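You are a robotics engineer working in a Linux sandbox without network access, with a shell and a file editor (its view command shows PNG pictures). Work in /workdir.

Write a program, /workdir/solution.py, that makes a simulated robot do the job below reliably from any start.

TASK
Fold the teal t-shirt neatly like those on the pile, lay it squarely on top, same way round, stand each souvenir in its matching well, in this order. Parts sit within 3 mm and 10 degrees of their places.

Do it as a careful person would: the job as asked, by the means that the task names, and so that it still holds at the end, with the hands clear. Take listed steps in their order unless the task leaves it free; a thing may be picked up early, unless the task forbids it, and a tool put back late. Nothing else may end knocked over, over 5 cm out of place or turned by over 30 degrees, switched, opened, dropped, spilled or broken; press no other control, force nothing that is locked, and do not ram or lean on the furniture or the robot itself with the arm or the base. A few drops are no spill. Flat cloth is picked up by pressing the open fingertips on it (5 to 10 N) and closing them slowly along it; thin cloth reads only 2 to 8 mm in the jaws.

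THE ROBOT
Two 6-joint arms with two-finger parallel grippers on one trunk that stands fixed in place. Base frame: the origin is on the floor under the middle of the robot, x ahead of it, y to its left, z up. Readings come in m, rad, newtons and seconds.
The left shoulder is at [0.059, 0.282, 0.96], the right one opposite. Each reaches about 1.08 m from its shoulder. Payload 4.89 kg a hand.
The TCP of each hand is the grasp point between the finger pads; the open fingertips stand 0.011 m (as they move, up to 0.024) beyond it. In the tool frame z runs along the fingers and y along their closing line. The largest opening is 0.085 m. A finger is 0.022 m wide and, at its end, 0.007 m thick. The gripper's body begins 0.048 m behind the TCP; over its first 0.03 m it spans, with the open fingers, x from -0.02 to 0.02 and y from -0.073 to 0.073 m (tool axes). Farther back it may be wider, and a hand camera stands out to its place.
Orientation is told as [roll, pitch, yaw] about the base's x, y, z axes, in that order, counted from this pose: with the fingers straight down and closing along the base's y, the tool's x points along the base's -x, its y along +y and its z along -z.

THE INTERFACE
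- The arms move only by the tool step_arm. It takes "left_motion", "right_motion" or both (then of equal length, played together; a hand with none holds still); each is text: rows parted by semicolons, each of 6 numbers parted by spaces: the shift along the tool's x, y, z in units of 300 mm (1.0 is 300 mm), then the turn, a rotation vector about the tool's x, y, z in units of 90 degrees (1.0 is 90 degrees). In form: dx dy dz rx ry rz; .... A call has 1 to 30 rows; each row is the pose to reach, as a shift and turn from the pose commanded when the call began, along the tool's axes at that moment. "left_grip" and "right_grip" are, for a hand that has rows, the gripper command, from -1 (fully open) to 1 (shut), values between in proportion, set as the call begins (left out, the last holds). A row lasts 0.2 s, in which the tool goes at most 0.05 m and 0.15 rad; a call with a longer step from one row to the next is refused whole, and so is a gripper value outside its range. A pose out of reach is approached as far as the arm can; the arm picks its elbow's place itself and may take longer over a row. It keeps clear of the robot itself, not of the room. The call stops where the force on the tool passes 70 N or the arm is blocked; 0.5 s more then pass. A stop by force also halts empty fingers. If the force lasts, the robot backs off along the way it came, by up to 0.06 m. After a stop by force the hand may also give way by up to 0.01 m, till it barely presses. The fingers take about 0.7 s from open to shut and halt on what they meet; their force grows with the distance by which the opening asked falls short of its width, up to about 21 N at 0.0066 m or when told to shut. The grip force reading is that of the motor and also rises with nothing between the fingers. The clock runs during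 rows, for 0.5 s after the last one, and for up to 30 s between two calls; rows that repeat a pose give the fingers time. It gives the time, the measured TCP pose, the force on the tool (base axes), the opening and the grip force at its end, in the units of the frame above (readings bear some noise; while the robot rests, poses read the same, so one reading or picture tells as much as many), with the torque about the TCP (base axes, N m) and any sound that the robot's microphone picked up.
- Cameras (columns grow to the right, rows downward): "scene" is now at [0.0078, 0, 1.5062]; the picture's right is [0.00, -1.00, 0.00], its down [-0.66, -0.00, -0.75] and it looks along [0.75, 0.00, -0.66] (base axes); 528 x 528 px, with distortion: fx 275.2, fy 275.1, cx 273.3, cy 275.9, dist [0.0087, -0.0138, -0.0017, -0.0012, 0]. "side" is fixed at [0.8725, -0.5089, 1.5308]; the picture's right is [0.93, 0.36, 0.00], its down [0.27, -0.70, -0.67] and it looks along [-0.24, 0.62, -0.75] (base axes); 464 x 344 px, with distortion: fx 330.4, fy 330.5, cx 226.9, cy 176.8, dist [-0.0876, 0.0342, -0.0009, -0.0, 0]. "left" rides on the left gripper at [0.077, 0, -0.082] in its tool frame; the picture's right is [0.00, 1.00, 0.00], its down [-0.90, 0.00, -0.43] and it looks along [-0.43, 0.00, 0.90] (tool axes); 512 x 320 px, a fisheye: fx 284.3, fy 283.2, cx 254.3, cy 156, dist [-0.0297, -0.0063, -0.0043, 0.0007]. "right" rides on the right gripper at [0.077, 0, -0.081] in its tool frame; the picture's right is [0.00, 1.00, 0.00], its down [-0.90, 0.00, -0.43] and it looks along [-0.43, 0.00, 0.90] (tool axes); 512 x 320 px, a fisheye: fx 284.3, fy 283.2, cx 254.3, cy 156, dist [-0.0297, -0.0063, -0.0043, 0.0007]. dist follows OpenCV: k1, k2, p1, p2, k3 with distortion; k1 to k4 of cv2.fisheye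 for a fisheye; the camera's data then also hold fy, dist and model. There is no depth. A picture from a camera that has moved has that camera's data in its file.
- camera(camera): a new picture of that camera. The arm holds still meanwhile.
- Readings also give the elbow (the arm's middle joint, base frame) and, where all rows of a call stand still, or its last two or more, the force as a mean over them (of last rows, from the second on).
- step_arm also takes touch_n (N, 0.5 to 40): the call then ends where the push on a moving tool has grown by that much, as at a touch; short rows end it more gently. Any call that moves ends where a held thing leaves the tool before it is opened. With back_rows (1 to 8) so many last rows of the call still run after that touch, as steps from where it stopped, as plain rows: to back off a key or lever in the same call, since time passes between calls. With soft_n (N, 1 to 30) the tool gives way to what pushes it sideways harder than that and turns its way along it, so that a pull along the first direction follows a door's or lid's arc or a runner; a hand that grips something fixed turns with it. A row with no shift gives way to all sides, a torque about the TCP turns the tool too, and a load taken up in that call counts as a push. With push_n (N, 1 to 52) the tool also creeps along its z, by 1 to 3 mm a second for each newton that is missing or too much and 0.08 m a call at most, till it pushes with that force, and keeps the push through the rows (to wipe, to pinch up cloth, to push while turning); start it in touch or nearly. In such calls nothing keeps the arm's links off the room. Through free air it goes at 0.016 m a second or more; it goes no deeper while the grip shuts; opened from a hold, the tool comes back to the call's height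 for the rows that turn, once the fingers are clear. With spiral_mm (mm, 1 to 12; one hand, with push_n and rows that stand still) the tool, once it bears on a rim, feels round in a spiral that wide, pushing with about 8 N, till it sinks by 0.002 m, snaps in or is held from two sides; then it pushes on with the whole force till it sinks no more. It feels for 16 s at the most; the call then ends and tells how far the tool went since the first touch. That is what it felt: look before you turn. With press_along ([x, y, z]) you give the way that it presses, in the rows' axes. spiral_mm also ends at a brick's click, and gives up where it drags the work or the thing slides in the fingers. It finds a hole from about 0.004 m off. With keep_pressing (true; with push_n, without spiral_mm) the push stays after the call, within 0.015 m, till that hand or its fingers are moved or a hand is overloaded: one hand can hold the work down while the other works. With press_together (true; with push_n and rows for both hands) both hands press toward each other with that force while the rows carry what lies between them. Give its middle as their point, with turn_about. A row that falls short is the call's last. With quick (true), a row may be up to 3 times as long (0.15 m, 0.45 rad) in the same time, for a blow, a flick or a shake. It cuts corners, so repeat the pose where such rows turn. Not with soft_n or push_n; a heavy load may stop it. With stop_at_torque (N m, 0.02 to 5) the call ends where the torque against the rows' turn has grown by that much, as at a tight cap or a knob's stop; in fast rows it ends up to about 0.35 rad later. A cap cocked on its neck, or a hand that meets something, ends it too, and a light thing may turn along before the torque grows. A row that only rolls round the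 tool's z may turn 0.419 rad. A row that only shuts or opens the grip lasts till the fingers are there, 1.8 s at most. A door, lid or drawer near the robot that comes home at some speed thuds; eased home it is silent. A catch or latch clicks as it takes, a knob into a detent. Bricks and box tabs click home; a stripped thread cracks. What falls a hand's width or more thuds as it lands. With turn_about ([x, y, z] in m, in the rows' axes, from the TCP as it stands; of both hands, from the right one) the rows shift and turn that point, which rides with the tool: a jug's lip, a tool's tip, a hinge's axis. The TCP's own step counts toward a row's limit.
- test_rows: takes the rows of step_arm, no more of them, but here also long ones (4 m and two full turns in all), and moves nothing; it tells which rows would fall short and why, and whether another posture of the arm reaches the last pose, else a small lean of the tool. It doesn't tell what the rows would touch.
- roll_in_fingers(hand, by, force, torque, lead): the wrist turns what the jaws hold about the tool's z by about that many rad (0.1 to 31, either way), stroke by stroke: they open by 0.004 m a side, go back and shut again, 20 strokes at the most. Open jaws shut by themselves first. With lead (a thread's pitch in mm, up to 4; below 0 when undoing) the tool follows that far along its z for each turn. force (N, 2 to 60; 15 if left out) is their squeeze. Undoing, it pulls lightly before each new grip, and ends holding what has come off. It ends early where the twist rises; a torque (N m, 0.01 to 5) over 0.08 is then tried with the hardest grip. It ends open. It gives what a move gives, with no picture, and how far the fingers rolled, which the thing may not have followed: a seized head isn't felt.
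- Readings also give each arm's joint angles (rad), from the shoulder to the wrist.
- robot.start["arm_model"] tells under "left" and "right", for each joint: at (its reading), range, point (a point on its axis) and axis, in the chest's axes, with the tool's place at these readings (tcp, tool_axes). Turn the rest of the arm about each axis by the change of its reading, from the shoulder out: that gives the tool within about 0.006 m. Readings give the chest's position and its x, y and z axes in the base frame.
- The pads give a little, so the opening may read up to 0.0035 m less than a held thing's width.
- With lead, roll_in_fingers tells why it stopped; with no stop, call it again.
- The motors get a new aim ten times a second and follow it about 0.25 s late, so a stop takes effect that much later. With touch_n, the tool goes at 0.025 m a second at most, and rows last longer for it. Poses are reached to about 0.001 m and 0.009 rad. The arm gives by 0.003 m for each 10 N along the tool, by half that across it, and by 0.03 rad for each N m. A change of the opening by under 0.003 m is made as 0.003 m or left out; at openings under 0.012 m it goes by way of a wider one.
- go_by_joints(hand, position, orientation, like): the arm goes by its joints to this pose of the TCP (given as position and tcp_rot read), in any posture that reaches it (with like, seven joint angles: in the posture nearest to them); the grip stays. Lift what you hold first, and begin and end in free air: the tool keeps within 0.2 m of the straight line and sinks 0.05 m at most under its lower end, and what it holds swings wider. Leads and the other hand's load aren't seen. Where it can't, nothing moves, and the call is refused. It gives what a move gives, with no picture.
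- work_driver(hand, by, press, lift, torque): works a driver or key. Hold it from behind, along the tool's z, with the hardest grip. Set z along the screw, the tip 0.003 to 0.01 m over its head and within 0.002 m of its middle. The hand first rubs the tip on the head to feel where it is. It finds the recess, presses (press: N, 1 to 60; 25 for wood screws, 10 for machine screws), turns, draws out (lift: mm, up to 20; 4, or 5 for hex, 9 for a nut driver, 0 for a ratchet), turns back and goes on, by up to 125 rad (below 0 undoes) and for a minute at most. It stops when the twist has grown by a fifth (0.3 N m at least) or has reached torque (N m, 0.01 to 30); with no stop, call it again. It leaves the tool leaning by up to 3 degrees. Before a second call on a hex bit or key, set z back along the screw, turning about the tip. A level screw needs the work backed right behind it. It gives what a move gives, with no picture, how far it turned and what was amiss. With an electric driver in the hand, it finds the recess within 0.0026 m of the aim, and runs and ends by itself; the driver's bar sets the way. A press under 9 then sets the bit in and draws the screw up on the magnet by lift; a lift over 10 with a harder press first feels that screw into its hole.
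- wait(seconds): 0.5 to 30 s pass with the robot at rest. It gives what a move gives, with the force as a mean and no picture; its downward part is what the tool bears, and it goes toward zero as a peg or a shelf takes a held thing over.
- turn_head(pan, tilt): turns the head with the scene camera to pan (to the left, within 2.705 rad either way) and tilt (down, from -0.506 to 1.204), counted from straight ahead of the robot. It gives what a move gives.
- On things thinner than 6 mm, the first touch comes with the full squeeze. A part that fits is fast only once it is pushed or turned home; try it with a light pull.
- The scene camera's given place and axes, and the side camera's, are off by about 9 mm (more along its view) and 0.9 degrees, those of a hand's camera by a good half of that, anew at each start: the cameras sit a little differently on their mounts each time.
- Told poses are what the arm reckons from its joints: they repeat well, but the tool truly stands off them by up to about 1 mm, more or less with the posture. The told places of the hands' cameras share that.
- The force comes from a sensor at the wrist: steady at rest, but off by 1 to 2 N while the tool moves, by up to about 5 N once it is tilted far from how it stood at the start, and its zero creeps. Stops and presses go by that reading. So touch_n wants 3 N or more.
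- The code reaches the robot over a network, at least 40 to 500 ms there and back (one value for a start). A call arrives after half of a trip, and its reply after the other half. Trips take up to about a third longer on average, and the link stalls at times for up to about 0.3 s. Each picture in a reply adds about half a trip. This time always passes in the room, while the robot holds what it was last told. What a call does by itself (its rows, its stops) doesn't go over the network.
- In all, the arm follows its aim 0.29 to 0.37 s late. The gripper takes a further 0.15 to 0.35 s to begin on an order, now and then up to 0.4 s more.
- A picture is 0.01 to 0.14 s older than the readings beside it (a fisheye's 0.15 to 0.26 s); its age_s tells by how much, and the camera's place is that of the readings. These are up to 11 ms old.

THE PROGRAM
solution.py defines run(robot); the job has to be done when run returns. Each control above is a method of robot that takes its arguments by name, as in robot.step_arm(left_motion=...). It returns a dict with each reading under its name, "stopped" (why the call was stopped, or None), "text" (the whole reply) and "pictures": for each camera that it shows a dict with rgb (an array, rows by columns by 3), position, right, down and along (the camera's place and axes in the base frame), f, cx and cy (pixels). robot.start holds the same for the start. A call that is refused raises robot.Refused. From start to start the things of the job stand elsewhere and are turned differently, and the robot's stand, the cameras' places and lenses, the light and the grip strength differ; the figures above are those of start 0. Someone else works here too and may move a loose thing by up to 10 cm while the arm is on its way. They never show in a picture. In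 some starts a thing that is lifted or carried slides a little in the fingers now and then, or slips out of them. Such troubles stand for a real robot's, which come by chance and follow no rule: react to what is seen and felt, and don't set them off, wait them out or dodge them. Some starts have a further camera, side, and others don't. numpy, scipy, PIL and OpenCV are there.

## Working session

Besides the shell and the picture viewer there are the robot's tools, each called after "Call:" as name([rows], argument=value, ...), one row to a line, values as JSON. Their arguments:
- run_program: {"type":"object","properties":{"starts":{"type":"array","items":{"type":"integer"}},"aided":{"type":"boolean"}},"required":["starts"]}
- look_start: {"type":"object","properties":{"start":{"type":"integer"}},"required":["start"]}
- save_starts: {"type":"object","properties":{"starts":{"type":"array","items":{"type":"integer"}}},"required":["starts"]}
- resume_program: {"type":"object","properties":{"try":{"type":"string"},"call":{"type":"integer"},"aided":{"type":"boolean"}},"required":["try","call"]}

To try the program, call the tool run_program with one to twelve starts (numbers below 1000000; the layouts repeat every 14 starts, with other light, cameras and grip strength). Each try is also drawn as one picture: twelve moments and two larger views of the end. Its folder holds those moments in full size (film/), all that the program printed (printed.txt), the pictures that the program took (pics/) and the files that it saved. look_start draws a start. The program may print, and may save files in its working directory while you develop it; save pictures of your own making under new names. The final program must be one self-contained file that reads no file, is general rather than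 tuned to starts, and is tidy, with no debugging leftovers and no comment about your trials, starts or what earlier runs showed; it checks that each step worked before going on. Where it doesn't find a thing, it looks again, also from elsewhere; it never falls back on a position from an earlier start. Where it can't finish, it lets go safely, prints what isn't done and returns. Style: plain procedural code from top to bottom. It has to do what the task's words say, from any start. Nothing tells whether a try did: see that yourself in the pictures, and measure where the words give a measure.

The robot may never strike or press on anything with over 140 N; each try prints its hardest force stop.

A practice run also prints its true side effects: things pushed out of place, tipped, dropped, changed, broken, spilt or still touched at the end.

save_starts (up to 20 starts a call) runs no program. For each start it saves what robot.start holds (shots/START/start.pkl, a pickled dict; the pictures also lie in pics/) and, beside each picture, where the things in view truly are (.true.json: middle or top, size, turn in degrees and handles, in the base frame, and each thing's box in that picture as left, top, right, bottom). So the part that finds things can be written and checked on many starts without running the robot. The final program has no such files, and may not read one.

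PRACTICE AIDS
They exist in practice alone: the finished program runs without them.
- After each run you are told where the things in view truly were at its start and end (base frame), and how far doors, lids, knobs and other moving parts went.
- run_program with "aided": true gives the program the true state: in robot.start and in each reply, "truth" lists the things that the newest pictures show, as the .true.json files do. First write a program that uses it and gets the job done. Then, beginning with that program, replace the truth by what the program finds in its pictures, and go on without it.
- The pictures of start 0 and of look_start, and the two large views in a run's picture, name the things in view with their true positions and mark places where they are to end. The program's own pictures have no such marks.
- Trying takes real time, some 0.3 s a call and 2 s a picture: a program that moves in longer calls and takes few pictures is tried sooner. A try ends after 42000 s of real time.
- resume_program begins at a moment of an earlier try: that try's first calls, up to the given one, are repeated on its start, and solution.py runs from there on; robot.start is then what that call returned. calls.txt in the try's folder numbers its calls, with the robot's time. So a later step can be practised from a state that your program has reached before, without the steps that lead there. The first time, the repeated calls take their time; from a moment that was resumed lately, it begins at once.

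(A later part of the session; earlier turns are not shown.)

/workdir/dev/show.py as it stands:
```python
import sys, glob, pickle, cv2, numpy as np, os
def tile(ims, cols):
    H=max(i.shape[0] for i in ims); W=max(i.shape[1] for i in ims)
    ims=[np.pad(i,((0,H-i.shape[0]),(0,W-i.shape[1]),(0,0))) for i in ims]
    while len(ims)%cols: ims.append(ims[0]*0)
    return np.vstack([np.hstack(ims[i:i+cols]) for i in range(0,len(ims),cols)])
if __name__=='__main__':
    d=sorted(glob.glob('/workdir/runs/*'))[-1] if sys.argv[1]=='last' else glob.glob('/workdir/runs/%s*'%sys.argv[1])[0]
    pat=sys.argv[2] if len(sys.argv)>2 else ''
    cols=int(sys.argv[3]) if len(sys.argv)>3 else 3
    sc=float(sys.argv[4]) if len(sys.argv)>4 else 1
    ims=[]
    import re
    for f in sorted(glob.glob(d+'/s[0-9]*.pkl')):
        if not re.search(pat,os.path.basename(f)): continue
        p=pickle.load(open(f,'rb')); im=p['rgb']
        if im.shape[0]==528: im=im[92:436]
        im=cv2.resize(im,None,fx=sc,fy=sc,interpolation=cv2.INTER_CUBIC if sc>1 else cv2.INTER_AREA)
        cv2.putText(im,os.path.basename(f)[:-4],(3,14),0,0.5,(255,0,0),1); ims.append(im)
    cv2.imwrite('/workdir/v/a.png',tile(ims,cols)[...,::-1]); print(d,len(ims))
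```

```bash
cd /workdir && cat src/c_things.py
```

```text
# ---------------------------------------------------------------- the stand and the souvenirs

def block(x, y, *heights):
    return [(a * x / 2, b * y / 2, z) for z in heights for a in (-1, 1) for b in (-1, 1)]


def turned(*rings):
    return [(r * np.cos(a), r * np.sin(a), z) for r, z in rings for a in np.arange(16) * np.pi / 8]


STAND_SIZE, STAND_TOP, WELL_DEPTH = (0.096, 0.144), TABLE + 0.014, 0.006
UPRIGHT = np.eye(3)

# shape: corners of the hull, from the middle of the foot. widths: across x and y, or one for a round part.
# grip: height of the fingertips. well, hole: middle and size in the stand. falls: how it lies when toppled.
SOUVENIRS = {
    'house': dict(shape=block(0.036, 0.024, 0, 0.0225) + block(0.036, 0, 0.036), widths=(0.036, 0.024), grip=0.012,
                  well=(0, 0), hole=(0.0375, 0.0255), falls=[(1.571, 0, 0), (0, 1.571, 0)]),
    'cube': dict(shape=block(0.023, 0.023, 0, 0.025) + block(0.025, 0.025, 0.001, 0.024), widths=(0.025, 0.025),
                 grip=0.012, well=(0.0225, 0.045), hole=(0.0265, 0.0265), falls=[]),
    'vase': dict(shape=turned((0.010, 0), (0.013, 0.015), (0.013, 0.020), (0.009, 0.046)), widths=(0.026,),
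                 grip=0.012, well=(0.0225, -0.045), hole=(0.0215,), falls=[(1.571, 0, 0)]),
    'pawn': dict(shape=turned((0.0135, 0), (0.0135, 0.005), (0.0105, 0.037), (0.006, 0.0405), (0, 0.044)),
                 widths=(0.020,), grip=0.024, well=(-0.0225, 0.045), hole=(0.0295,), falls=[(1.68, 0, 0)]),
    'tower': dict(shape=block(0.016, 0.016, 0, 0.040) + block(0, 0, 0.054), widths=(0.016, 0.016), grip=0.022,
                  well=(-0.0225, -0.045), hole=(0.0175, 0.0175), falls=[(1.571, 0, 0)]),
}


def placed(points, where, z):
    """Points of a thing's own frame with the thing at (x, y, yaw) and the height z."""
    return np.asarray(points, float) @ spin(UP * where[2]).T + level(where, z)


def well_rims(names):
    """Points round the rims of these souvenirs' wells, and points a little onward, in the stand's frame."""
    points, onward = [], []
    for part in (SOUVENIRS[name] for name in names):
        for k in range(16):
            angle = k * np.pi / 8 if len(part['hole']) == 1 else k // 4 * np.pi / 2
            out, along = heading(angle), heading(angle - np.pi / 2)
            if len(part['hole']) == 1:
                point = out * part['hole'][0] / 2
            else:
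                point = (out + along * (k % 4 - 1.5) * 0.45) * vec(*part['hole'], 0) / 2
            points.append(point + vec(*part['well'], 0))
            onward.append(points[-1] + along * 0.001)
    return np.array(points), np.array(onward)


def top_view(picture, image, box, step, z):
    """An image as it lies on the level plane z, and the places of the cells. box is (x0, x1, y0, y1)."""
    xs, ys = np.arange(box[0], box[1], step), np.arange(box[2], box[3], step)
    places = np.stack(np.broadcast_arrays(xs[:, None], ys[None], z), -1)
    return sample(image, project(picture, places)), places


def fit_stand(picture, guess):
    """The stand's (x, y, yaw) near a guess, by the rims of its empty wells, and the names of the wells that fit."""
    def rims(names):
        points = well_rims(names)
        return lambda where: [project(picture, placed(p, where, STAND_TOP)) for p in points]

    names = [name for name in SOUVENIRS if name not in state['seated']]
    outline, points = rims(names), well_rims(names)[0]
    side = 1.5 * normals_of(*outline(guess))
    turns = (-0.08, -0.04, 0, 0.04, 0.08) if len(names) > 2 else (0,)
    trials = guess + np.array(list(product(np.arange(-7, 8) * 0.0016, np.arange(-7, 8) * 0.0016, turns)))
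    pixels = project(picture, np.array([placed(points, where, STAND_TOP) for where in trials]))
    contrast = np.clip(sample(picture['light'], pixels + side) - sample(picture['light'], pixels - side), -0.15, 0.15)
    where = trials[contrast.sum(axis=1).argmax()]
    for least in (0.6, 0.75):
        if names:
            where, on_edge = edge_fit(picture['light'], rims(names), where, vec(*where[:2], where[2] if names[1:] else guess[2]),
                                      vec(0.005, 0.005, 0.01), (3, 2, 1.5), 0.04)
            names = [name for name, share in zip(names, on_edge.reshape(-1, 16).mean(axis=1)) if share >= least]
    return where, names


def find_stand(picture):
    """The stand's (x, y, yaw), or None."""
    wood = (picture['red'] > 0.06) & (picture['red'] < 0.27) & (np.abs(picture['blue'] - 0.05) < 0.2)
    view, places = top_view(picture, wood & (picture['light'] > -0.8), (0.55, 1.25, -0.4, 0.7), 0.002, STAND_TOP)
    fits = []
    for patch in blobs(morph(morph(view > 0.5, cv2.MORPH_OPEN, 3), cv2.MORPH_CLOSE, 9), 1200)[:3]:
        middle, size, angle = cv2.minAreaRect(places[patch][:, :2].astype(np.float32))
        if 0.12 < max(size) < 0.19:
            yaw = np.radians(angle) + (np.pi / 2 if size[0] > size[1] else 0)
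            fits += [fit_stand(picture, vec(*middle, yaw + flip)) for flip in (0, np.pi)]
    where, wells = max(fits, key=lambda fit: len(fit[1]), default=(None, []))
    return where if len(wells) >= max(4 - len(state['seated']), 1) else None


def own_fingers(picture):
    """Where a hand camera sees its own fingers, with a margin."""
    dark = morph((picture['light'] < -0.85) & (np.abs(picture['red']) < 0.3), cv2.MORPH_OPEN, 3)
    fingers = sum((patch for patch in blobs(dark, 500) if patch[-1].any()), np.zeros(dark.shape)) > 0
    return morph(fingers, cv2.MORPH_DILATE, 7)


def teal(picture):
    """Where the picture shows the shirts' colour."""
    r, g, b = cv2.split(cv2.GaussianBlur(picture['rgb'].astype(np.float32), (0, 0), 0.7))
    return (r < 0.72 * g - 1) & (r < 0.66 * b + 3) & (b > 0.72 * g) & (picture['blue'] < 0.62 - 0.1 * picture['red']) & (g > 14)


def masks_of(picture, name):
    """Where the picture shows a souvenir's colour; for the white pawn at several levels, to part it from glare."""
    red, blue, light = picture['red'], picture['blue'], picture['light']
    purple = (blue > 0.3) & (red > 0.03) & (red < 0.12 + 0.4 * blue)
    yellow = (blue < -0.2) & (red > 0.0) & (red < 0.2 - 0.15 * blue)
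    if name == 'cube':
        return [yellow]
    if name == 'tower':
        return [purple & ~own_fingers(picture)]
    if name == 'pawn':
        grey = (red < 0.03) & (red > -0.22) & (light > -0.6) & ~morph(own_fingers(picture), cv2.MORPH_DILATE, 7)
        return [grey & (blue > least) for least in (0.15, 0.2, 0.24, 0.28, 0.32)]
    house = morph((red + 0.3 * blue > 0.8) & ~purple, cv2.MORPH_OPEN, 5)
    vase = morph((red > 0.42) & (blue < -0.3) & (red < 0.8) & ~yellow, cv2.MORPH_OPEN, 5)
    far = [cv2.distanceTransform((~core).astype(np.uint8), cv2.DIST_L2, 3) for core in (house, vase)]
    mine, other = far if name == 'house' else far[::-1]
    return [(red > 0.27) & ~purple & ~yellow & (mine < other) & (mine < 45)]


def fit_silhouette(picture, patch, shape, z, yaws):
    """(misfit in m, (x, y, yaw)) of a convex shape on the level z whose silhouette is the patch."""
    ways = np.array([heading(a)[:2] for a in np.arange(24) * np.pi / 12]).T
    pixels = pixels_of(patch)
    reach = (pixels @ ways).max(axis=0)
    middle = on_level(picture, pixels.mean(axis=0), z + np.mean(shape, axis=0)[2])[0]

    def misses(values):
        return (project(picture, placed(shape, values, z + 0.0014)) @ ways).max(axis=0) + values[3] - reach

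    fits = []
    for yaw in yaws:
        guess = vec(middle[0], middle[1], yaw, -0.6)
        values = solve(misses, guess, guess, vec(0.02, 0.02, 1.0, 0.25), max(1.5, np.sqrt(len(pixels)) / 30), 5)
        misfit = np.sqrt(np.mean(misses(values) ** 2) + 0.25 * (values[3] - guess[3]) ** 2)
        fits.append((misfit * np.linalg.norm(middle - picture['position']) / picture['f'], tuple(values[:3])))
    return min(fits)


def resting(name, rest):
    """A souvenir's hull as it rests in the attitude `rest`, and how far that lifts the middle of its foot."""
    shape = np.array(SOUVENIRS[name]['shape']) @ rest.T
    return shape - UP * shape[:, 2].min(), -shape[:, 2].min()


def patches_of(picture, name):
    """The patches in a picture that have a souvenir's colour and about its size."""
    cloth = teal(picture)
    for patch in (p for mask in masks_of(picture, name) for p in blobs(morph(mask, cv2.MORPH_OPEN, 3), 50)[:20]):
        spot = on_level(picture, pixels_of(patch).mean(axis=0), TABLE + 0.02)[0]
        area = patch.sum() * (np.linalg.norm(spot - picture['position']) / picture['f']) ** 2
        if 0.5 < spot[0] < 1.25 and 0.00018 < area < 0.003 and not at_border(patch):
            rim = morph(patch, cv2.MORPH_DILATE, 15) & ~morph(patch, cv2.MORPH_DILATE, 7)
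            paler = np.median(picture['blue'][patch]) - np.median(picture['blue'][rim])
            if cloth[rim].mean() < 0.8 and (name != 'pawn' or paler > 0.13):
                yield patch


def floor_under(picture, patch):
    """The height of what a thing in the picture stands on: the stand or the table."""
    if 'stand' not in state:
        return TABLE
    spot = on_level(picture, pixels_of(patch).mean(axis=0), STAND_TOP + 0.015)[0]
    inside = np.abs((spot - level(state['stand'], 0)) @ spin(UP * state['stand'][2]))[:2] < np.array(STAND_SIZE) / 2
    return STAND_TOP if inside.all() else TABLE


def find_souvenir(picture, name):
    """A souvenir, upright or toppled: dict of where (x, y, yaw), rest, floor and misfit; or None."""
    part, fits = SOUVENIRS[name], []
    period = np.pi if name == 'house' else np.pi / 2 if len(part['widths']) == 2 else 0.1
    was_upright = name not in state or state[name]['rest'] is UPRIGHT
    for patch in patches_of(picture, name):
        floor = floor_under(picture, patch)
        for rest in [UPRIGHT] + [spin(fall) for fall in part['falls']]:
            yaws = np.arange(0, period, np.pi / 6) if rest is UPRIGHT else np.arange(8) * np.pi / 4
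            misfit, where = fit_silhouette(picture, patch, resting(name, rest)[0], floor, yaws)
            misfit += 0.0003 * ((rest is UPRIGHT) != was_upright)
            fits.append(dict(where=vec(*where), rest=rest, floor=floor, misfit=misfit))
            if misfit < 0.0005 and was_upright:
                break
    best = min(fits, key=lambda fit: fit['misfit'], default=None)
    return best if best and best['misfit'] < 0.0022 else None


def well_of(name):
    """(x, y, yaw) of a souvenir's well."""
    stand = state['stand']
    return vec(*placed(vec(*SOUVENIRS[name]['well'], 0), stand, 0)[:2], stand[2])


def looks_seated(picture, name):
    """Whether the picture shows the souvenir where it would be, standing in its well."""
    shape = placed(SOUVENIRS[name]['shape'], well_of(name), STAND_TOP - WELL_DEPTH + 0.0014)
    hull = cv2.convexHull(np.round(project(picture, shape)).astype(np.int32))
    expected = cv2.fillConvexPoly(np.zeros(picture['red'].shape, np.uint8), hull, 1)
    beyond = cv2.distanceTransform(1 - expected, cv2.DIST_L2, 3) * np.linalg.norm(shape[0] - picture['position']) / picture['f']
    for patch in patches_of(picture, name):
        log('seated?', name, np.percentile(beyond[patch], 98), patch.sum() / max(expected.sum(), 1))  #D
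        if np.percentile(beyond[patch], 98) < 0.0035 and patch.sum() > 0.4 * expected.sum():
            return True
    return False


def table_edges(picture):
    """The table's near edge (x) and its left end (y)."""
    bare = (np.abs(picture['red']) < 0.09) & (np.abs(picture['blue']) < 0.2) & (picture['light'] > -0.8)
    view, places = top_view(picture, bare, (0.4, 1.0, -0.3, 0.8), 0.003, TABLE)
    top = blobs(morph(view > 0.5, cv2.MORPH_OPEN, 5), 100)[0]
    near = [places[top[:, j], j, 0].min() for j in range(top.shape[1]) if top[:, j].any() and abs(places[0, j, 1]) < 0.3]
    left = [places[i, top[i], 1].max() for i in range(top.shape[0]) if top[i].any() and 0.62 < places[i, 0, 0] < 0.9]
    return np.median(near), np.percentile(left, 60)
```

```bash
cd /workdir && cat src/d_carry.py
```

```text
# ---------------------------------------------------------------- finding and moving rigid things

VIEWPOINTS = [(0.68, 0.22), (0.68, 0.0), (0.86, 0.3), (0.84, 0.05), (0.66, 0.42), (0.68, -0.22), (0.84, -0.2),
              (0.8, 0.5)]


def make_way(hand):
    """Send the other hand to its rest."""
    other = OTHER[hand]
    if np.linalg.norm(aim(other)[0] - rest_pose(other)[0]) > 0.05:
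        travel({other: rest_pose(other)}, 0.9)


def view_from(x, y):
    """A picture of the table from a hand above this place."""
    hand = 'left' if y > -0.1 else 'right'
    make_way(hand)
    spot = vec(x, y, 1.0)
    yaw = 0.5 * outward(hand, spot)
    travel({hand: (spot, down(yaw, max(least_tilt(hand, spot, yaw) or 0, 0.05)))}, 0.9, {hand: WIDE}, settle=2)
    return photo(hand)


def looking_at(hand, point, height, yaw=None):
    """The steepest pose from which a hand's camera, so high over a point, sees it clear of the fingers."""
    yaw = outward(hand, point) if yaw is None else yaw
    for lean in np.arange(0.2, 1.2, 0.05):
        axes = down(yaw, lean - 0.3)
        pose = point + (UP - heading(yaw) * np.tan(lean)) * height - axes @ vec(0.077, 0, -0.082), axes
        if reachable(hand, *pose):
            break
    return pose


def survey(names):
    """Look from one place after another till the named souvenirs, or the stand, have been seen."""
    missing = list(names)
    for x, y in VIEWPOINTS:
        picture = view_from(x, y)
        for name in list(missing):
            found = find_stand(picture) if name == 'stand' else find_souvenir(picture, name)
            if found is not None:
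                state[name] = found
                missing.remove(name)
                compare(name)  #D
        if not missing:
            return
    raise Setback('cannot find the ' + ' and the '.join(missing))


def hand_hull(gap):
    """Points on the fingers, the gripper's body and its camera, in tool axes."""
    sections = ((tip_depth(gap), 0.0075, 0.011), (0.005, 0.009, 0.011), (-0.012, 0.014, 0.011), (-0.025, 0.03, 0.015),
                (-0.045, 0.04, 0.02))
    fingers = [(x * half, s * (gap / 2 + y * out), z) for z, out, half in sections
               for s in (-1, 1) for x in (-1, 0, 1) for y in (0, 0.5, 1)]
    body = [(x, y, -0.06) for x in (-0.035, 0, 0.035) for y in (-0.04, 0, 0.04)]
    camera = [(x, y, z) for x, z in ((0.059, -0.07), (0.095, -0.088), (0.082, -0.117), (0.077, -0.079))
              for y in (-0.02, 0, 0.02)]
    return np.array(fingers + body + camera)


def obstacles(skip):
    """What stands on the table, as rows of x, y, yaw, half length, half width and top."""
    rows = [(*state['stand'], STAND_SIZE[0] / 2, STAND_SIZE[1] / 2, STAND_TOP)] if skip != 'stand' else []
    for name in SOUVENIRS:
        if name != skip:
            shape = resting(name, state[name]['rest'])[0]
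            low, high = shape.min(axis=0), shape.max(axis=0)
            middle = placed((low + high) / 2, state[name]['where'], 0)
            rows.append((*middle[:2], state[name]['where'][2], *(high - low)[:2] / 2, state[name]['floor'] + high[2]))
    return np.array(rows + [(x, y, 0, 0.008, 0.008, TABLE + 0.022) for x, y in state['heap']])


def room(points, boxes):
    """How far the points stay clear of the boxes and of the table."""
    x, y = points[:, :1] - boxes[:, 0], points[:, 1:2] - boxes[:, 1]
    cos, sin = np.cos(boxes[:, 2]), np.sin(boxes[:, 2])
    beside = np.maximum(np.abs(x * cos + y * sin) - boxes[:, 3], np.abs(y * cos - x * sin) - boxes[:, 4])
    return min(np.maximum(beside, 2.5 * (points[:, 2:] - boxes[:, 5])).min(), 2.5 * (points[:, 2].min() - TABLE))


def frame_of(name, spot):
    """Origin and axes of a souvenir at a spot."""
    return level(spot['where'], spot['floor'] + resting(name, spot['rest'])[1]), spin(UP * spot['where'][2]) @ spot['rest']


def carried(pose, before, after):
    """Where a pose gets to when it rides with a frame from `before` to `after`."""
    turn = after[1] @ before[1].T
    return after[0] + turn @ (pose[0] - before[0]), turn @ pose[1]


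def grasps(name):
    """Tool poses and widths that take a souvenir between level fingers, the most upright first."""
    part, (origin, axes) = SOUVENIRS[name], frame_of(name, state[name])
    widths = part['widths']
    middle = origin + axes[:, 2] * (part['grip'] + 0.008)
    lowest = state[name]['floor'] + (part['grip'] if state[name]['rest'] is UPRIGHT else 0.003)
    for tilt in (0, 0.15, -0.15, 0.3, -0.3, 0.45, -0.45, 0.6, -0.6, 0.72, -0.72, -0.85, -1.0):
        for k in range(0, 24, 6 if len(widths) == 2 else 1):
            closing, width = axes @ heading(k * np.pi / 12), widths[k // 6 % len(widths)]
            if abs(closing[2]) < 0.05:
                tool = down(bearing(closing) - np.pi / 2, tilt)
                tip = middle + tool[:, 2] * 0.008
                tip[2] = max(tip[2], lowest + 0.011 * abs(np.sin(tilt)))
                yield tips_at(tip, tool, width), width


def backed(pose, length=0.065):
    """The pose drawn back along the fingers."""
    return pose[0] - pose[1][:, 2] * length, pose[1]


def serves(hand, pose, rise):
    """Whether a hand reaches a pose and so far above it, clear of the table and of the other arm at rest."""
    p, axes = pose
    return SIDE[hand] * p[1] > -0.2 and axes[2, 2] < -0.55 and reachable(hand, p, axes) and reachable(hand, p + UP * rise, axes)


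def plan_carry(name, spots):
    """The roomiest and most upright way to take a souvenir to one of the spots (best first), or None."""
    boxes, here, best = obstacles(name), frame_of(name, state[name]), None
    for pick, width in grasps(name):
        tilt = np.arccos(np.clip(-pick[1][2, 2], -1, 1))
        if best and best['score'] > 1.2 - tilt:
            break
        able = [hand for hand in HANDS if serves(hand, pick, 0.03)]
        gap = max(width, 0.028 * (name == 'pawn')) + 0.014
        clear = room(pick[0] + hand_hull(gap) @ pick[1].T, boxes) if able else -1
        for rank, spot in enumerate(spots if clear > -0.012 else []):
            put = carried(pick, here, frame_of(name, spot))
            for hand in able:
                if serves(hand, put, 0.06):
                    least = min(clear, room(put[0] + hand_hull(width + 0.008) @ put[1].T, boxes), 0.006)
                    rolls = abs(posture(hand, *pick)[3]) + abs(posture(hand, *put)[3])
                    score = 240 * least - tilt - 0.05 * rolls - 0.02 * rank
                    if least > (0.0005 if 'well' in spot else -0.012) and (not best or score > best['score']):
                        best = dict(score=score, hand=hand, pick=pick, put=put, width=width, gap=gap, spot=spot)
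            if best and best['spot'] is spot and best['pick'] is pick:
                break
    return best


def free_spots(name, xs, ys, nearest, rest=UPRIGHT, yaws=None):
    """Places on the table with room for a souvenir and the fingers, nearest to a point first."""
    boxes = obstacles(name)
    places = [vec(x, y, TABLE + 0.05) for x in xs for y in ys]
    boxes[:, 5] = 2.0
    places = sorted((p for p in places if room(p[None], boxes) > 0.042), key=lambda p: dist(p, nearest))[:10]
    return [dict(where=vec(p[0], p[1], yaw), rest=rest, floor=TABLE) for p in places
            for yaw in ([state[name]['where'][2]] if yaws is None else yaws)]


def plan_step(name, spots):
    """A carry to the spots, or else one that stands the souvenir up or brings it where both hands reach."""
    now = state[name]
    plan = plan_carry(name, spots) if now['rest'] is UPRIGHT and now['floor'] == TABLE else None
    middle = np.arange(state['near'] + 0.08, 0.86, 0.025), np.arange(-0.08, 0.36, 0.025)
    turns = np.arange(8) * np.pi / 4
    if now['rest'] is not UPRIGHT:
        plan = plan_carry(name, free_spots(name, *middle, (0.75, 0.15), UPRIGHT, turns))
    if plan is None:
        # A toppled one is laid with its foot away from the robot, so that tilted fingers can stand it up.
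        foot = bearing(-now['rest'][:, 2]) if now['rest'] is not UPRIGHT else None
        yaws = now['where'][2] + vec(0.7, -0.7, 0) if foot is None else -foot + vec(0, -0.5, 0.5, -1.2, 1.2)
        plan = plan_carry(name, free_spots(name, *middle, (0.75, 0.05), now['rest'], yaws))
    if plan is None:
        raise Setback('cannot reach the ' + name)
    return plan


def holding(hand, width):
    return abs(opening(hand) - width) < 0.0045


def take(name, plan):
    """Look at a souvenir from close by and grasp it. Returns the tool's pose, or None if that has to be redone."""
    hand, planned = plan['hand'], frame_of(name, state[name])
    make_way(hand)
    travel({hand: backed(plan['pick'])}, 0.84, {hand: plan['gap']}, settle=2)
    found = find_souvenir(photo(hand), name)
    if found is None:
        relocate(name, hand)
        return None
    if len(SOUVENIRS[name]['widths']) == 1 and found['rest'] is UPRIGHT:
        found['where'][2] = state[name]['where'][2]
    elif found['rest'] is UPRIGHT:
        period = np.pi if name == 'house' else np.pi / 2
        found['where'][2] = state[name]['where'][2] + wrap(found['where'][2] - state[name]['where'][2], period)
    state[name] = found
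    compare(name)  #D
    seen = frame_of(name, found)
    if np.linalg.norm(seen[0] - planned[0]) > 0.012 or angle_between(seen[1], planned[1]) > 0.35:
        return None
    pick = carried(plan['pick'], planned, seen)
    move({hand: backed(pick, 0.04)}, 0.12)
    if move({hand: pick}, 0.025, touch_n=8):
        grip({hand: 0.0})
        log('took', name, opening(hand), force(hand))  #D
        if holding(hand, plan['width']):
            return pick
    let_go(hand, plan['gap'])
    return None


def let_go(hand, gap):
    """Open the fingers and draw them back."""
    grip({hand: gap}, 2)
    move({hand: backed(aim(hand))}, 0.2, settle=2)


def bring(hand, name, put, above=0.0):
    """Carry what the hand holds to above a pose, clear of all that stands along the way. Tells if it still holds it."""
    boxes, start, width = obstacles(name), aim(hand), opening(hand)
    way = np.linspace(start[0], put[0], 20)
    passed = [box[5] for box in boxes if min(dist(p, box) for p in way) < 0.06 + np.hypot(box[3], box[4])]
    height = max(passed + [TABLE]) + 0.015 + max(start[0][2] - state[name]['floor'], 0.04)
    travel({hand: raised(hand, put, max(height, put[0][2] + above))}, height, speed=0.22, settle=2)
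    return opening(hand) > width - 0.004


def set_down(hand, put):
    """Lower what the hand holds till it bears on something. Returns how far above the pose that was."""
    move({hand: (put[0] + UP * 0.012, put[1])}, 0.12)
    move({hand: (put[0] - UP * 0.005, put[1])}, 0.025, touch_n=4)
    return measured(hand)[0][2] - put[0][2]


def look_at_stand(hand, well=None):
    """Measure the stand anew from where the hand is. Tells whether it was seen, with the named well."""
    picture = photo(hand)
    where, wells = fit_stand(picture, state['stand'])
    log('stand wells', wells)  #D
    if not (well in wells if well else len(wells) >= max(3 - len(state['seated']), 1)):
        where = find_stand(picture)
    if where is not None:
        where[2] = state['stand'][2] + wrap(where[2] - state['stand'][2])
        state['stand'] = where
        compare('stand')  #D
    for name in state['seated']:
        state[name]['where'] = well_of(name)
    return where is not None


def insert(hand, name, put):
    """Lower a held souvenir into its well, feeling round for the well if it bears on the rim."""
    for _ in range(3):
        before = level(state['stand'], 0), spin(UP * state['stand'][2])
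        if not look_at_stand(hand, name):
            return False
        after = level(state['stand'], 0), spin(UP * state['stand'][2])
        put = carried(put, before, after)
        if dist(before[0], after[0]) < 0.01 or not reachable(hand, *put):
            break
        travel({hand: raised(hand, put, aim(hand)[0][2])}, aim(hand)[0][2], speed=0.2, settle=2)
    if not reachable(hand, *put):
        return False
    move({hand: (put[0] + UP * 0.045, put[1])}, 0.15)
    above = set_down(hand, put)
    log('insert', name, 'above', above, force(hand)); inspect(hand, name)  #D
    if above > 0.003:
        play({hand: [aim(hand)] * 3}, push_n=8, spiral_mm=4, press_along=list(aim(hand)[1].T @ -UP))
        above = measured(hand)[0][2] - put[0][2]
        log('spiral', name, 'above', above, measured(hand)[0] - put[0], force(hand)); inspect(hand, name)  #D
    return above < 0.003


def relocate(name, hand):
    """Find a souvenir again: from where the hand is, from above its last place, or else from all over the table."""
    found = find_souvenir(photo(hand), name)
    if found is None:
        travel({hand: looking_at(hand, level(aim(hand)[0], TABLE), 0.24)}, 0.86, {hand: WIDE}, settle=2)
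        found = find_souvenir(photo(hand), name)
    if found is None:
        survey([name])
    else:
        state[name] = found
        compare(name)  #D


def carry(name, spots):
    """One step of a souvenir toward the spots: look, grasp, carry, set down, let go and look again."""
    plan = plan_step(name, spots)
    hand, spot = plan['hand'], plan['spot']
    log('plan', name, hand, plan['score'], 'tilt', [round(np.degrees(np.arccos(min(1, -plan[k][1][2, 2])))) for k in ('pick', 'put')], spot['where'], 'well' in spot)  #D
    pick = take(name, plan)
    if pick is None:
        return
    put = carried(pick, frame_of(name, state[name]), frame_of(name, spot))
    held = bring(hand, name, put, 0.065 * ('well' in spot))
    inserted = held and 'well' in spot and insert(hand, name, put)
    if held and 'well' in spot and not inserted:
        move({hand: raised(hand, aim(hand), aim(hand)[0][2] + 0.03)}, 0.1)
        held, spot, put = bring(hand, name, pick), state[name], pick
    if not held:
        travel({hand: looking_at(hand, level(aim(hand)[0], TABLE), 0.24)}, 0.86, {hand: WIDE}, settle=2)
    else:
        if not inserted:
            set_down(hand, put)
        let_go(hand, plan['width'] + 0.009)
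        state[name] = dict(spot, where=well_of(name)) if inserted else dict(spot)
    if inserted and not looks_seated(photo(hand), name):
        travel({hand: looking_at(hand, level(well_of(name), STAND_TOP), 0.2)}, 0.86, {hand: WIDE}, settle=2)
        look_at_stand(hand)
        inserted = looks_seated(photo(hand), name)
    if inserted:
        state['seated'].append(name)
    else:
        relocate(name, hand)


def seat(name):
    """Stand a souvenir in its well."""
    for _ in range(7):
        well, count = well_of(name), {'house': 2, 'cube': 4, 'tower': 4}.get(name, 12)
        yaws = sorted(well[2] + np.arange(count) * 2 * np.pi / count, key=lambda a: abs(wrap(a - state[name]['where'][2])))
        carry(name, [dict(where=vec(*well[:2], yaw), rest=UPRIGHT, floor=STAND_TOP - WELL_DEPTH, well=True) for yaw in yaws])
        if name in state['seated']:
            return
    raise Setback('the %s is not in its well' % name)


def stand_grasp(where, end, yaw, tilt):
    """The tool pose with one finger in the stand's middle well and the other beyond one of its ends."""
    tip = placed(vec(0, end * 0.0425, 0), where, TABLE + 0.0085 + 0.011 * abs(np.sin(tilt)))
    return tips_at(tip, down(where[2] + yaw, tilt), 0.06)


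def plan_slide(goal):
    """The hand and the grasp that slide the stand farthest toward the goal, and how far that is."""
    here, boxes, plans = state['stand'], obstacles('stand'), []
    for hand, end, yaw, tilt in product(HANDS, (-1, 1), (0, np.pi), (0, 0.15, -0.15, 0.3, -0.3, 0.45, -0.45)):
        share = -0.1
        for trial in np.linspace(0, 1, 11):
            p, axes = stand_grasp(here + (goal - here) * trial, end, yaw, tilt)
            if not serves(hand, (p, axes), 0.02) or room(p + hand_hull(0.072) @ axes.T, boxes) < 0.003:
                break
            share = trial
        if share > 0:
            roll = posture(hand, *stand_grasp(here, end, yaw, tilt))[3]
            plans.append((10 * share - abs(tilt) - 0.1 * abs(roll), hand, (end, yaw, tilt), share))
    if not plans:
        raise Setback('cannot reach the stand')
    return max(plans)[1:]


def slide_stand(goal, tolerance):
    """Slide the stand to (x, y, yaw)."""
    for _ in range(6):
        planned = state['stand']
        goal = vec(goal[0], goal[1], planned[2] + wrap(goal[2] - planned[2]))
        if dist(planned, goal) < tolerance and abs(goal[2] - planned[2]) < 10 * tolerance:
            return
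        hand, grasp, share = plan_slide(goal)
        log('slide', hand, grasp, share)  #D
        make_way(hand)
        travel({hand: backed(stand_grasp(planned, *grasp), 0.08)}, 0.86, {hand: 0.072}, settle=2)
        if look_at_stand(hand) and dist(state['stand'], planned) < 0.015:
            pick, end = stand_grasp(state['stand'], *grasp), planned + (goal - planned) * share
            move({hand: [backed(pick, 0.04), backed(pick, 0.012)]}, 0.15)
            if move({hand: pick}, 0.025, touch_n=5):
                grip({hand: 0.0})
                log('stand held', opening(hand), force(hand))  #D
                if holding(hand, 0.059):
                    move({hand: stand_grasp(end, *grasp)}, 0.15, 0.5)
                    state['stand'] = end
            let_go(hand, 0.072)
        if not look_at_stand(hand):
            survey(['stand'])
    raise Setback('the stand will not slide')


def lane_distance(p, a, b):
    """Distance of a point from the stretch between two others."""
    way = np.subtract(b[:2], a[:2])
    share = np.clip(np.subtract(p[:2], a[:2]) @ way / max(way @ way, 1e-9), 0, 1)
    return dist(p, a[:2] + way * share)


def clear_lane(goal, border):
    """Park at the near left every souvenir that is right of the border or in the stand's way to the goal."""
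    def in_the_way(p, margin):
        return p[1] < border + margin or lane_distance(p, state['stand'], goal) < 0.11 + margin

    for _ in range(16):
        names = [name for name in SOUVENIRS if in_the_way(state[name]['where'], 0) or state[name]['rest'] is not UPRIGHT]
        if not names:
            return
        name = max(names, key=lambda n: room(level(state[n]['where'], TABLE + 0.02)[None], obstacles(n) + [0, 0, 0, 0, 0, 1]))
        xs, ys = np.arange(state['near'] + 0.05, 1.0, 0.015), np.arange(border + 0.015, state['left'] - 0.04, 0.015)
        spots = [spot for x in xs for spot in free_spots(name, [x], ys, (x, border)) if not in_the_way(spot['where'], 0.01)]
        carry(name, sorted(spots, key=lambda spot: dist(spot['where'], (state['near'], border + 0.05)))[:12])
    raise Setback('cannot clear the table')
```

```bash
cd /workdir && cat src/e_pile.py src/z_dev.py dev/main_rigid.py dev/build.sh dev/load.py
```

```text
# ---------------------------------------------------------------- the pile

# A folded shirt from its fold to its collar and across. The pile's yaw is the way that the collars point.
FOLDED, PILE_TOP = (0.244, 0.215), TABLE + 0.041
FOLDED_OUTLINE = ((0.108, 0), (0.108, 0.087), (0.083, 0.102), (0, 0.103), (-0.102, 0.092), (-0.112, 0))


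def find_pile(picture, top):
    """The pile's (x, y, yaw), or None. The print shows on its top, toward the fold."""
    cloth = teal(picture)
    shape = [(x, side * y, z) for x, y in FOLDED_OUTLINE for side in (-1, 1) for z in (0.02, top - TABLE - 0.01)]
    along, across = np.mgrid[-0.08:0.08:0.003, -0.07:0.07:0.003]
    for patch in blobs(morph(cloth, cv2.MORPH_OPEN, 5), 2500)[:3]:
        misfit, where = fit_silhouette(picture, patch, shape, TABLE, np.arange(8) * np.pi / 4)
        printed = 1 - sample(cloth, project(picture, placed(np.stack([along, across, 0 * along], -1), where, top - 0.01)))
        log('pile fit', misfit, vec(*where), printed.mean(), at_border(patch))  #D
        if misfit < (0.0055 if top == PILE_TOP else 0.012) and printed.mean() > 0.05 and not at_border(patch):
            quarters = np.round(bearing([(printed * along).sum(), (printed * across).sum()]) / (np.pi / 2))
            return vec(*fit_silhouette(picture, patch, shape, TABLE, [wrap(where[2] + (quarters + 2) * np.pi / 2)])[1])
    return None


def look_at_pile(top=PILE_TOP):
    """Measure the pile from above its last known place, or else look for it along the table."""
    places = [state.get('pile', (0.82, -0.6)), (0.82, -0.35), (0.82, -0.6), (0.82, -0.8), (0.8, -0.1)]
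    make_way('right')
    for place in places:
        for _ in range(3):
            travel({'right': looking_at('right', level(place, top), 0.38)}, 0.95, {'right': WIDE}, settle=2)
            where = find_pile(photo('right'), top)
            if where is None:
                break
            state['pile'] = where
            compare('pile')  #D
            if dist(where, place) < 0.07:
                return where
            place = where
    raise Setback('cannot find the pile')


def drag_pile(goal):
    """Draw the bare pile toward (x, y, yaw) under the right hand's open fingertips."""
    start = state['pile']
    turn = wrap(goal[2] - start[2])
    yaw = outward('right', start) - 0.5 * turn
    tilt = max(least_tilt('right', level(p, PILE_TOP), yaw + a, 0.01) or 0 for p, a in ((start, 0), (goal, turn)))
    first, last = (tips_at(level(p, PILE_TOP + 0.011 * np.sin(tilt)), down(yaw + a, tilt), WIDE)
                   for p, a in ((start, 0), (goal, turn)))
    travel({'right': (first[0] + UP * 0.012, first[1])}, 0.86, {'right': WIDE})
    if not move({'right': (first[0] - UP * 0.012, first[1])}, 0.025, touch_n=5):
        rise = measured('right')[0][2] - first[0][2]
        log('drag', start, goal, 'rise', rise, force('right'))  #D
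        move({'right': (last[0] + UP * rise, last[1])}, 0.12, 0.4, push_n=6, press_along=list(first[1].T @ -UP))
        log('dragged', measured('right')[0] - last[0], force('right'))  #D
        state['pile'] = goal
    move({'right': raised('right', aim('right'), 0.83)})


def shove(face, length, turn, slack):
    """Tool poses that push the pile from behind along its own heading `face`, turning it on the way; or None.

    Two open fingertips bear on the lowest shirt, off the middle when they are to turn it.
    """
    here, half = state['pile'], FOLDED[face % 2] / 2 - slack
    yaw, aside = here[2] + face * np.pi / 2, -0.05 * np.sign(turn) * (abs(turn) > 0.07)
    for lean, flip in product((0.45, 0.35, 0.25, 0.15), (0, np.pi)):
        poses, middle = [], level(here, TABLE + 0.005 + 0.011 * np.sin(lean))
        for k, back in enumerate([0.03] + [0] * 5):
            share = max(k - 1, 0) / 4
            middle = middle + heading(yaw + turn * (share - 0.125)) * length / 4 * (k > 1)
            way = yaw + turn * share
            tip = middle - heading(way) * (half + back + 0.011 * np.cos(lean)) + heading(way + np.pi / 2) * aside
            poses.append(tips_at(tip, down(way + flip, lean * np.cos(flip)), WIDE))
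        if all(reachable('right', p + UP * 0.02, axes) for p, axes in poses):
            return poses
    return None


def push_pile(goal, top):
    """Push the pile to (x, y, yaw) by its sides, without touching what lies on it."""
    slack = np.zeros(4)
    for _ in range(10):
        here = state['pile']
        turn = wrap(goal[2] - here[2])
        left = [(goal - here)[:2] @ heading(goal[2] + face * np.pi / 2)[:2] for face in range(4)]
        faces = [face for face in (1, 3, 0, 2) if left[face] > (0.04 if abs(turn) > 0.07 else 0.01)]
        for face in faces or [int(np.argmax(left))] * (abs(turn) > 0.07):
            length = min(max(left[face], 0.04), 0.3 * abs(turn)) if abs(turn) > 0.07 else left[face]
            length -= 0.012 * (length > 0.05 and abs(turn) <= 0.07 and slack[face] == 0)
            poses = shove(face, length, np.clip(turn, -length / 0.3, length / 0.3), slack[face])
            if poses:
                break
        else:
            break
        log('shove', face, length, turn, slack, 'left', np.array(left))  #D
        travel({'right': poses[0]}, 0.87, {'right': WIDE})
        move({'right': poses[1:]}, 0.1, 0.4)
        log('shoved', force('right'))  #D
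        move({'right': backed(aim('right'), 0.03)})
        way = heading(here[2] + face * np.pi / 2 + np.clip(turn, -length / 0.3, length / 0.3) / 2)
        state['pile'] = here + way * length
        short = length - (look_at_pile(top) - here)[:2] @ way[:2]
        slack[face] += np.clip(short, -0.015, 0.015) if abs(turn) <= 0.07 else 0
    return dist(state['pile'], goal) < 0.03 and abs(wrap(goal[2] - state['pile'][2])) < 0.2


# ---------------------------------------------------------------- dev hooks
import pickle, time, traceback
DEV = dict(n=0, tag='', truth={}, t0=time.time())
def log(*a):
    with open('log.txt', 'a') as f: print('[%.1f|%d]' % (state['reading']['t'], time.time() - DEV['t0']), *[np.round(x, 4).tolist() if isinstance(x, (np.ndarray, float, np.floating)) else x for x in a], file=f)
def tag(t):
    DEV['tag'] = t; log('==', t)
def check_reply(r, paths, done):
    keys = ('_mean force', '_position', '_tcp_rot', '_force', '_torque', '_width', '_joint', '_elbow', 'chest', 'head pan', 'joints allow')
    nt = [l for l in r['text'].split('\n') if not (any(k in l[:26] for k in keys) or l.startswith('t: '))]
    if nt or r['stopped'] or not done: log('   !!', done, (r['stopped'] or '')[:90], [x[:170] for x in nt if x != r['stopped']])
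_call = call
def call(control, **arguments):
    r = _call(control, **arguments)
    if control == 'camera':
        DEV['last'] = r.get('truth') or []
        DEV['truth'].update({(t['name'].split()[-1] if 'folded' not in t['name'] else 'pile'): t for t in DEV['last'][::-1]})
    return r
def keep(camera, picture):
    DEV['n'] += 1
    pickle.dump(dict(picture, truth=DEV['last'], mount=dict(state['mount']), state={k: v for k, v in state['reading'].items() if k not in ('pictures', 'truth', 'text', 'arm_model')}), open('s%03d_%s_%s.pkl' % (DEV['n'], DEV['tag'], camera), 'wb'))
def compare(name):
    t = DEV['truth'].get(name); w = state[name]['where'] if name in SOUVENIRS else state[name]
    extra = ['misfit %.2f' % (state[name]['misfit'] * 1000), '' if state[name]['rest'] is UPRIGHT else 'LYING'] if name in SOUVENIRS else []
    if t and name == 'pile': t = max([x for x in DEV['last'] if 'folded' in x['name']] or [t], key=lambda x: x['centre'][2])
    if t: log('  see', name, w, 'err', np.round((w[:2] - t['centre'][:2]) * 1000, 1), round(float(np.degrees(wrap(w[2] - np.radians(t.get('yaw', 0)), np.pi / 2))), 1), 'tilt', t.get('tilt'), *extra)
    else: log('  see', name, w, *extra)
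def inspect(hand, name):
    photo(hand); t, s = DEV['truth'].get(name), DEV['truth'].get('stand')
    if t and s:
        w = placed(vec(*SOUVENIRS[name]['well'], 0), vec(*s['centre'][:2], np.radians(s['yaw'])), 0)
        log('  true', name, np.array(t['centre']) - w, t.get('yaw'), s['yaw'], 'tilt', t.get('tilt'), 'in tool', measured(hand)[1].T @ (t['centre'] - measured(hand)[0]))

def run(robot):
    state.update(robot=robot, reading=robot.start, mount={}, table_colour={}, seated=[], heap=[])
    state['aim'] = {hand: measured(hand) for hand in HANDS}
    try: job()
    except Exception as e:
        log(traceback.format_exc()); print('FAILED', repr(e))
def job():
    tag('calib')
    move({h: (vec(0.66, 0.3 * SIDE[h], 1.08), down(0, 0.5)) for h in HANDS}, 0.35, 1.3, settle=2)
    for h in HANDS:
        e, ok = mount_error(photo(h), opening(h)); state['mount'][h] = e; log(h, e, ok.mean())
    state['near'], state['left'] = table_edges(photo('scene')); log('edges scene', state['near'], state['left'])
    tag('pile')
    try:
        home = look_at_pile().copy()
        goal = vec(0.73, max(home[1] - 0.06, min(home[1], -0.66)), max(home[2], 0.0) if home[2] < 0.3 else 0.1); home[1] = max(home[1] - 0.22, -0.75)
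        drag_pile(goal); look_at_pile(); log('drag error', state['pile'] - goal)
        tag('pileback'); log('back', push_pile(home, PILE_TOP), state['pile'] - home)
    except Exception as e: log('PILE FAILED', traceback.format_exc())
    tag('survey'); survey(list(SOUVENIRS) + ['stand'])
    rng = np.random.default_rng(int(state['stand'][0] * 1e5))
    for name in rng.choice(['tower', 'vase', 'pawn', 'house'], 2, replace=False):
        tag('topple-' + name)
        try:
            spots = free_spots(name, np.arange(state['near'] + 0.08, 0.85, 0.03), np.arange(0.0, 0.36, 0.03), (rng.uniform(0.65, 0.85), rng.uniform(0.1, 0.36)), UPRIGHT, [rng.uniform(-3, 3)])
            plan = plan_carry(name, spots); pick = plan and take(name, plan)
            if not pick: continue
            put = carried(pick, frame_of(name, state[name]), frame_of(name, plan['spot'])); hand = plan['hand']
            bring(hand, name, put)
            for a in rng.permutation([0.85, -0.85]):
                P = (put[0] + UP * 0.012, put[1] @ spin(LEFT * a))
                if reachable(hand, *P): break
            move({hand: P}, 0.15); let_go(hand, 0.06); relocate(name, hand)
        except Setback as e: log('topple failed', e)
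    for name in SOUVENIRS:
        tag('seat-' + name)
        try: seat(name)
        except Setback as e: print(e); log(e)
    travel({h: rest_pose(h) for h in HANDS}, 0.9)
    print('seated', state['seated'], state['reading']['t'])
#!/bin/bash
# dev/build.sh MAIN : dev build
cd /workdir; cat src/[a-y]_*.py src/z_dev.py "$@" > solution.py; python3 -c "import ast;ast.parse(open('/workdir/solution.py').read())"
"""exec the src sections into one namespace for offline tests"""
import glob, pickle, os, sys, json, re, time
sys.path.insert(0, '/workdir/dev')
from show import tile
for f in sorted(glob.glob('/workdir/src/[a-y]_*.py')): exec(compile(open(f).read(), f, 'exec'))
def log(*a): pass
def reset(): state.update(mount={}, table_colour={}, seated=[], due=[], heap=[])
def tool_of(st, h):
    r, p, y = st[h + '_tcp_rot']; return np.array(st[h + '_position']), down(y, -p, r)
def pic(f):
    p = pickle.load(open(f, 'rb')); cam = f[:-4].split('_')[-1]
    q = prepared(cam, dict(p), tool_of(p['state'], cam) if cam in HANDS else None); q['cam'] = cam; q['file'] = f
    q['T'] = {t['name'].split()[-1] if 'folded' not in t['name'] else 'pile': t for t in (p.get('truth') or [])[::-1]}
    return q
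def files(run, pat): return [f for f in sorted(glob.glob('/workdir/runs/%s/s[0-9]*.pkl' % run)) if re.search(pat, os.path.basename(f))]
def save(ims, cols): cv2.imwrite('/workdir/v/a.png', tile(ims, cols)[..., ::-1])
np.set_printoptions(precision=4, suppress=True, linewidth=170)
reset()
```

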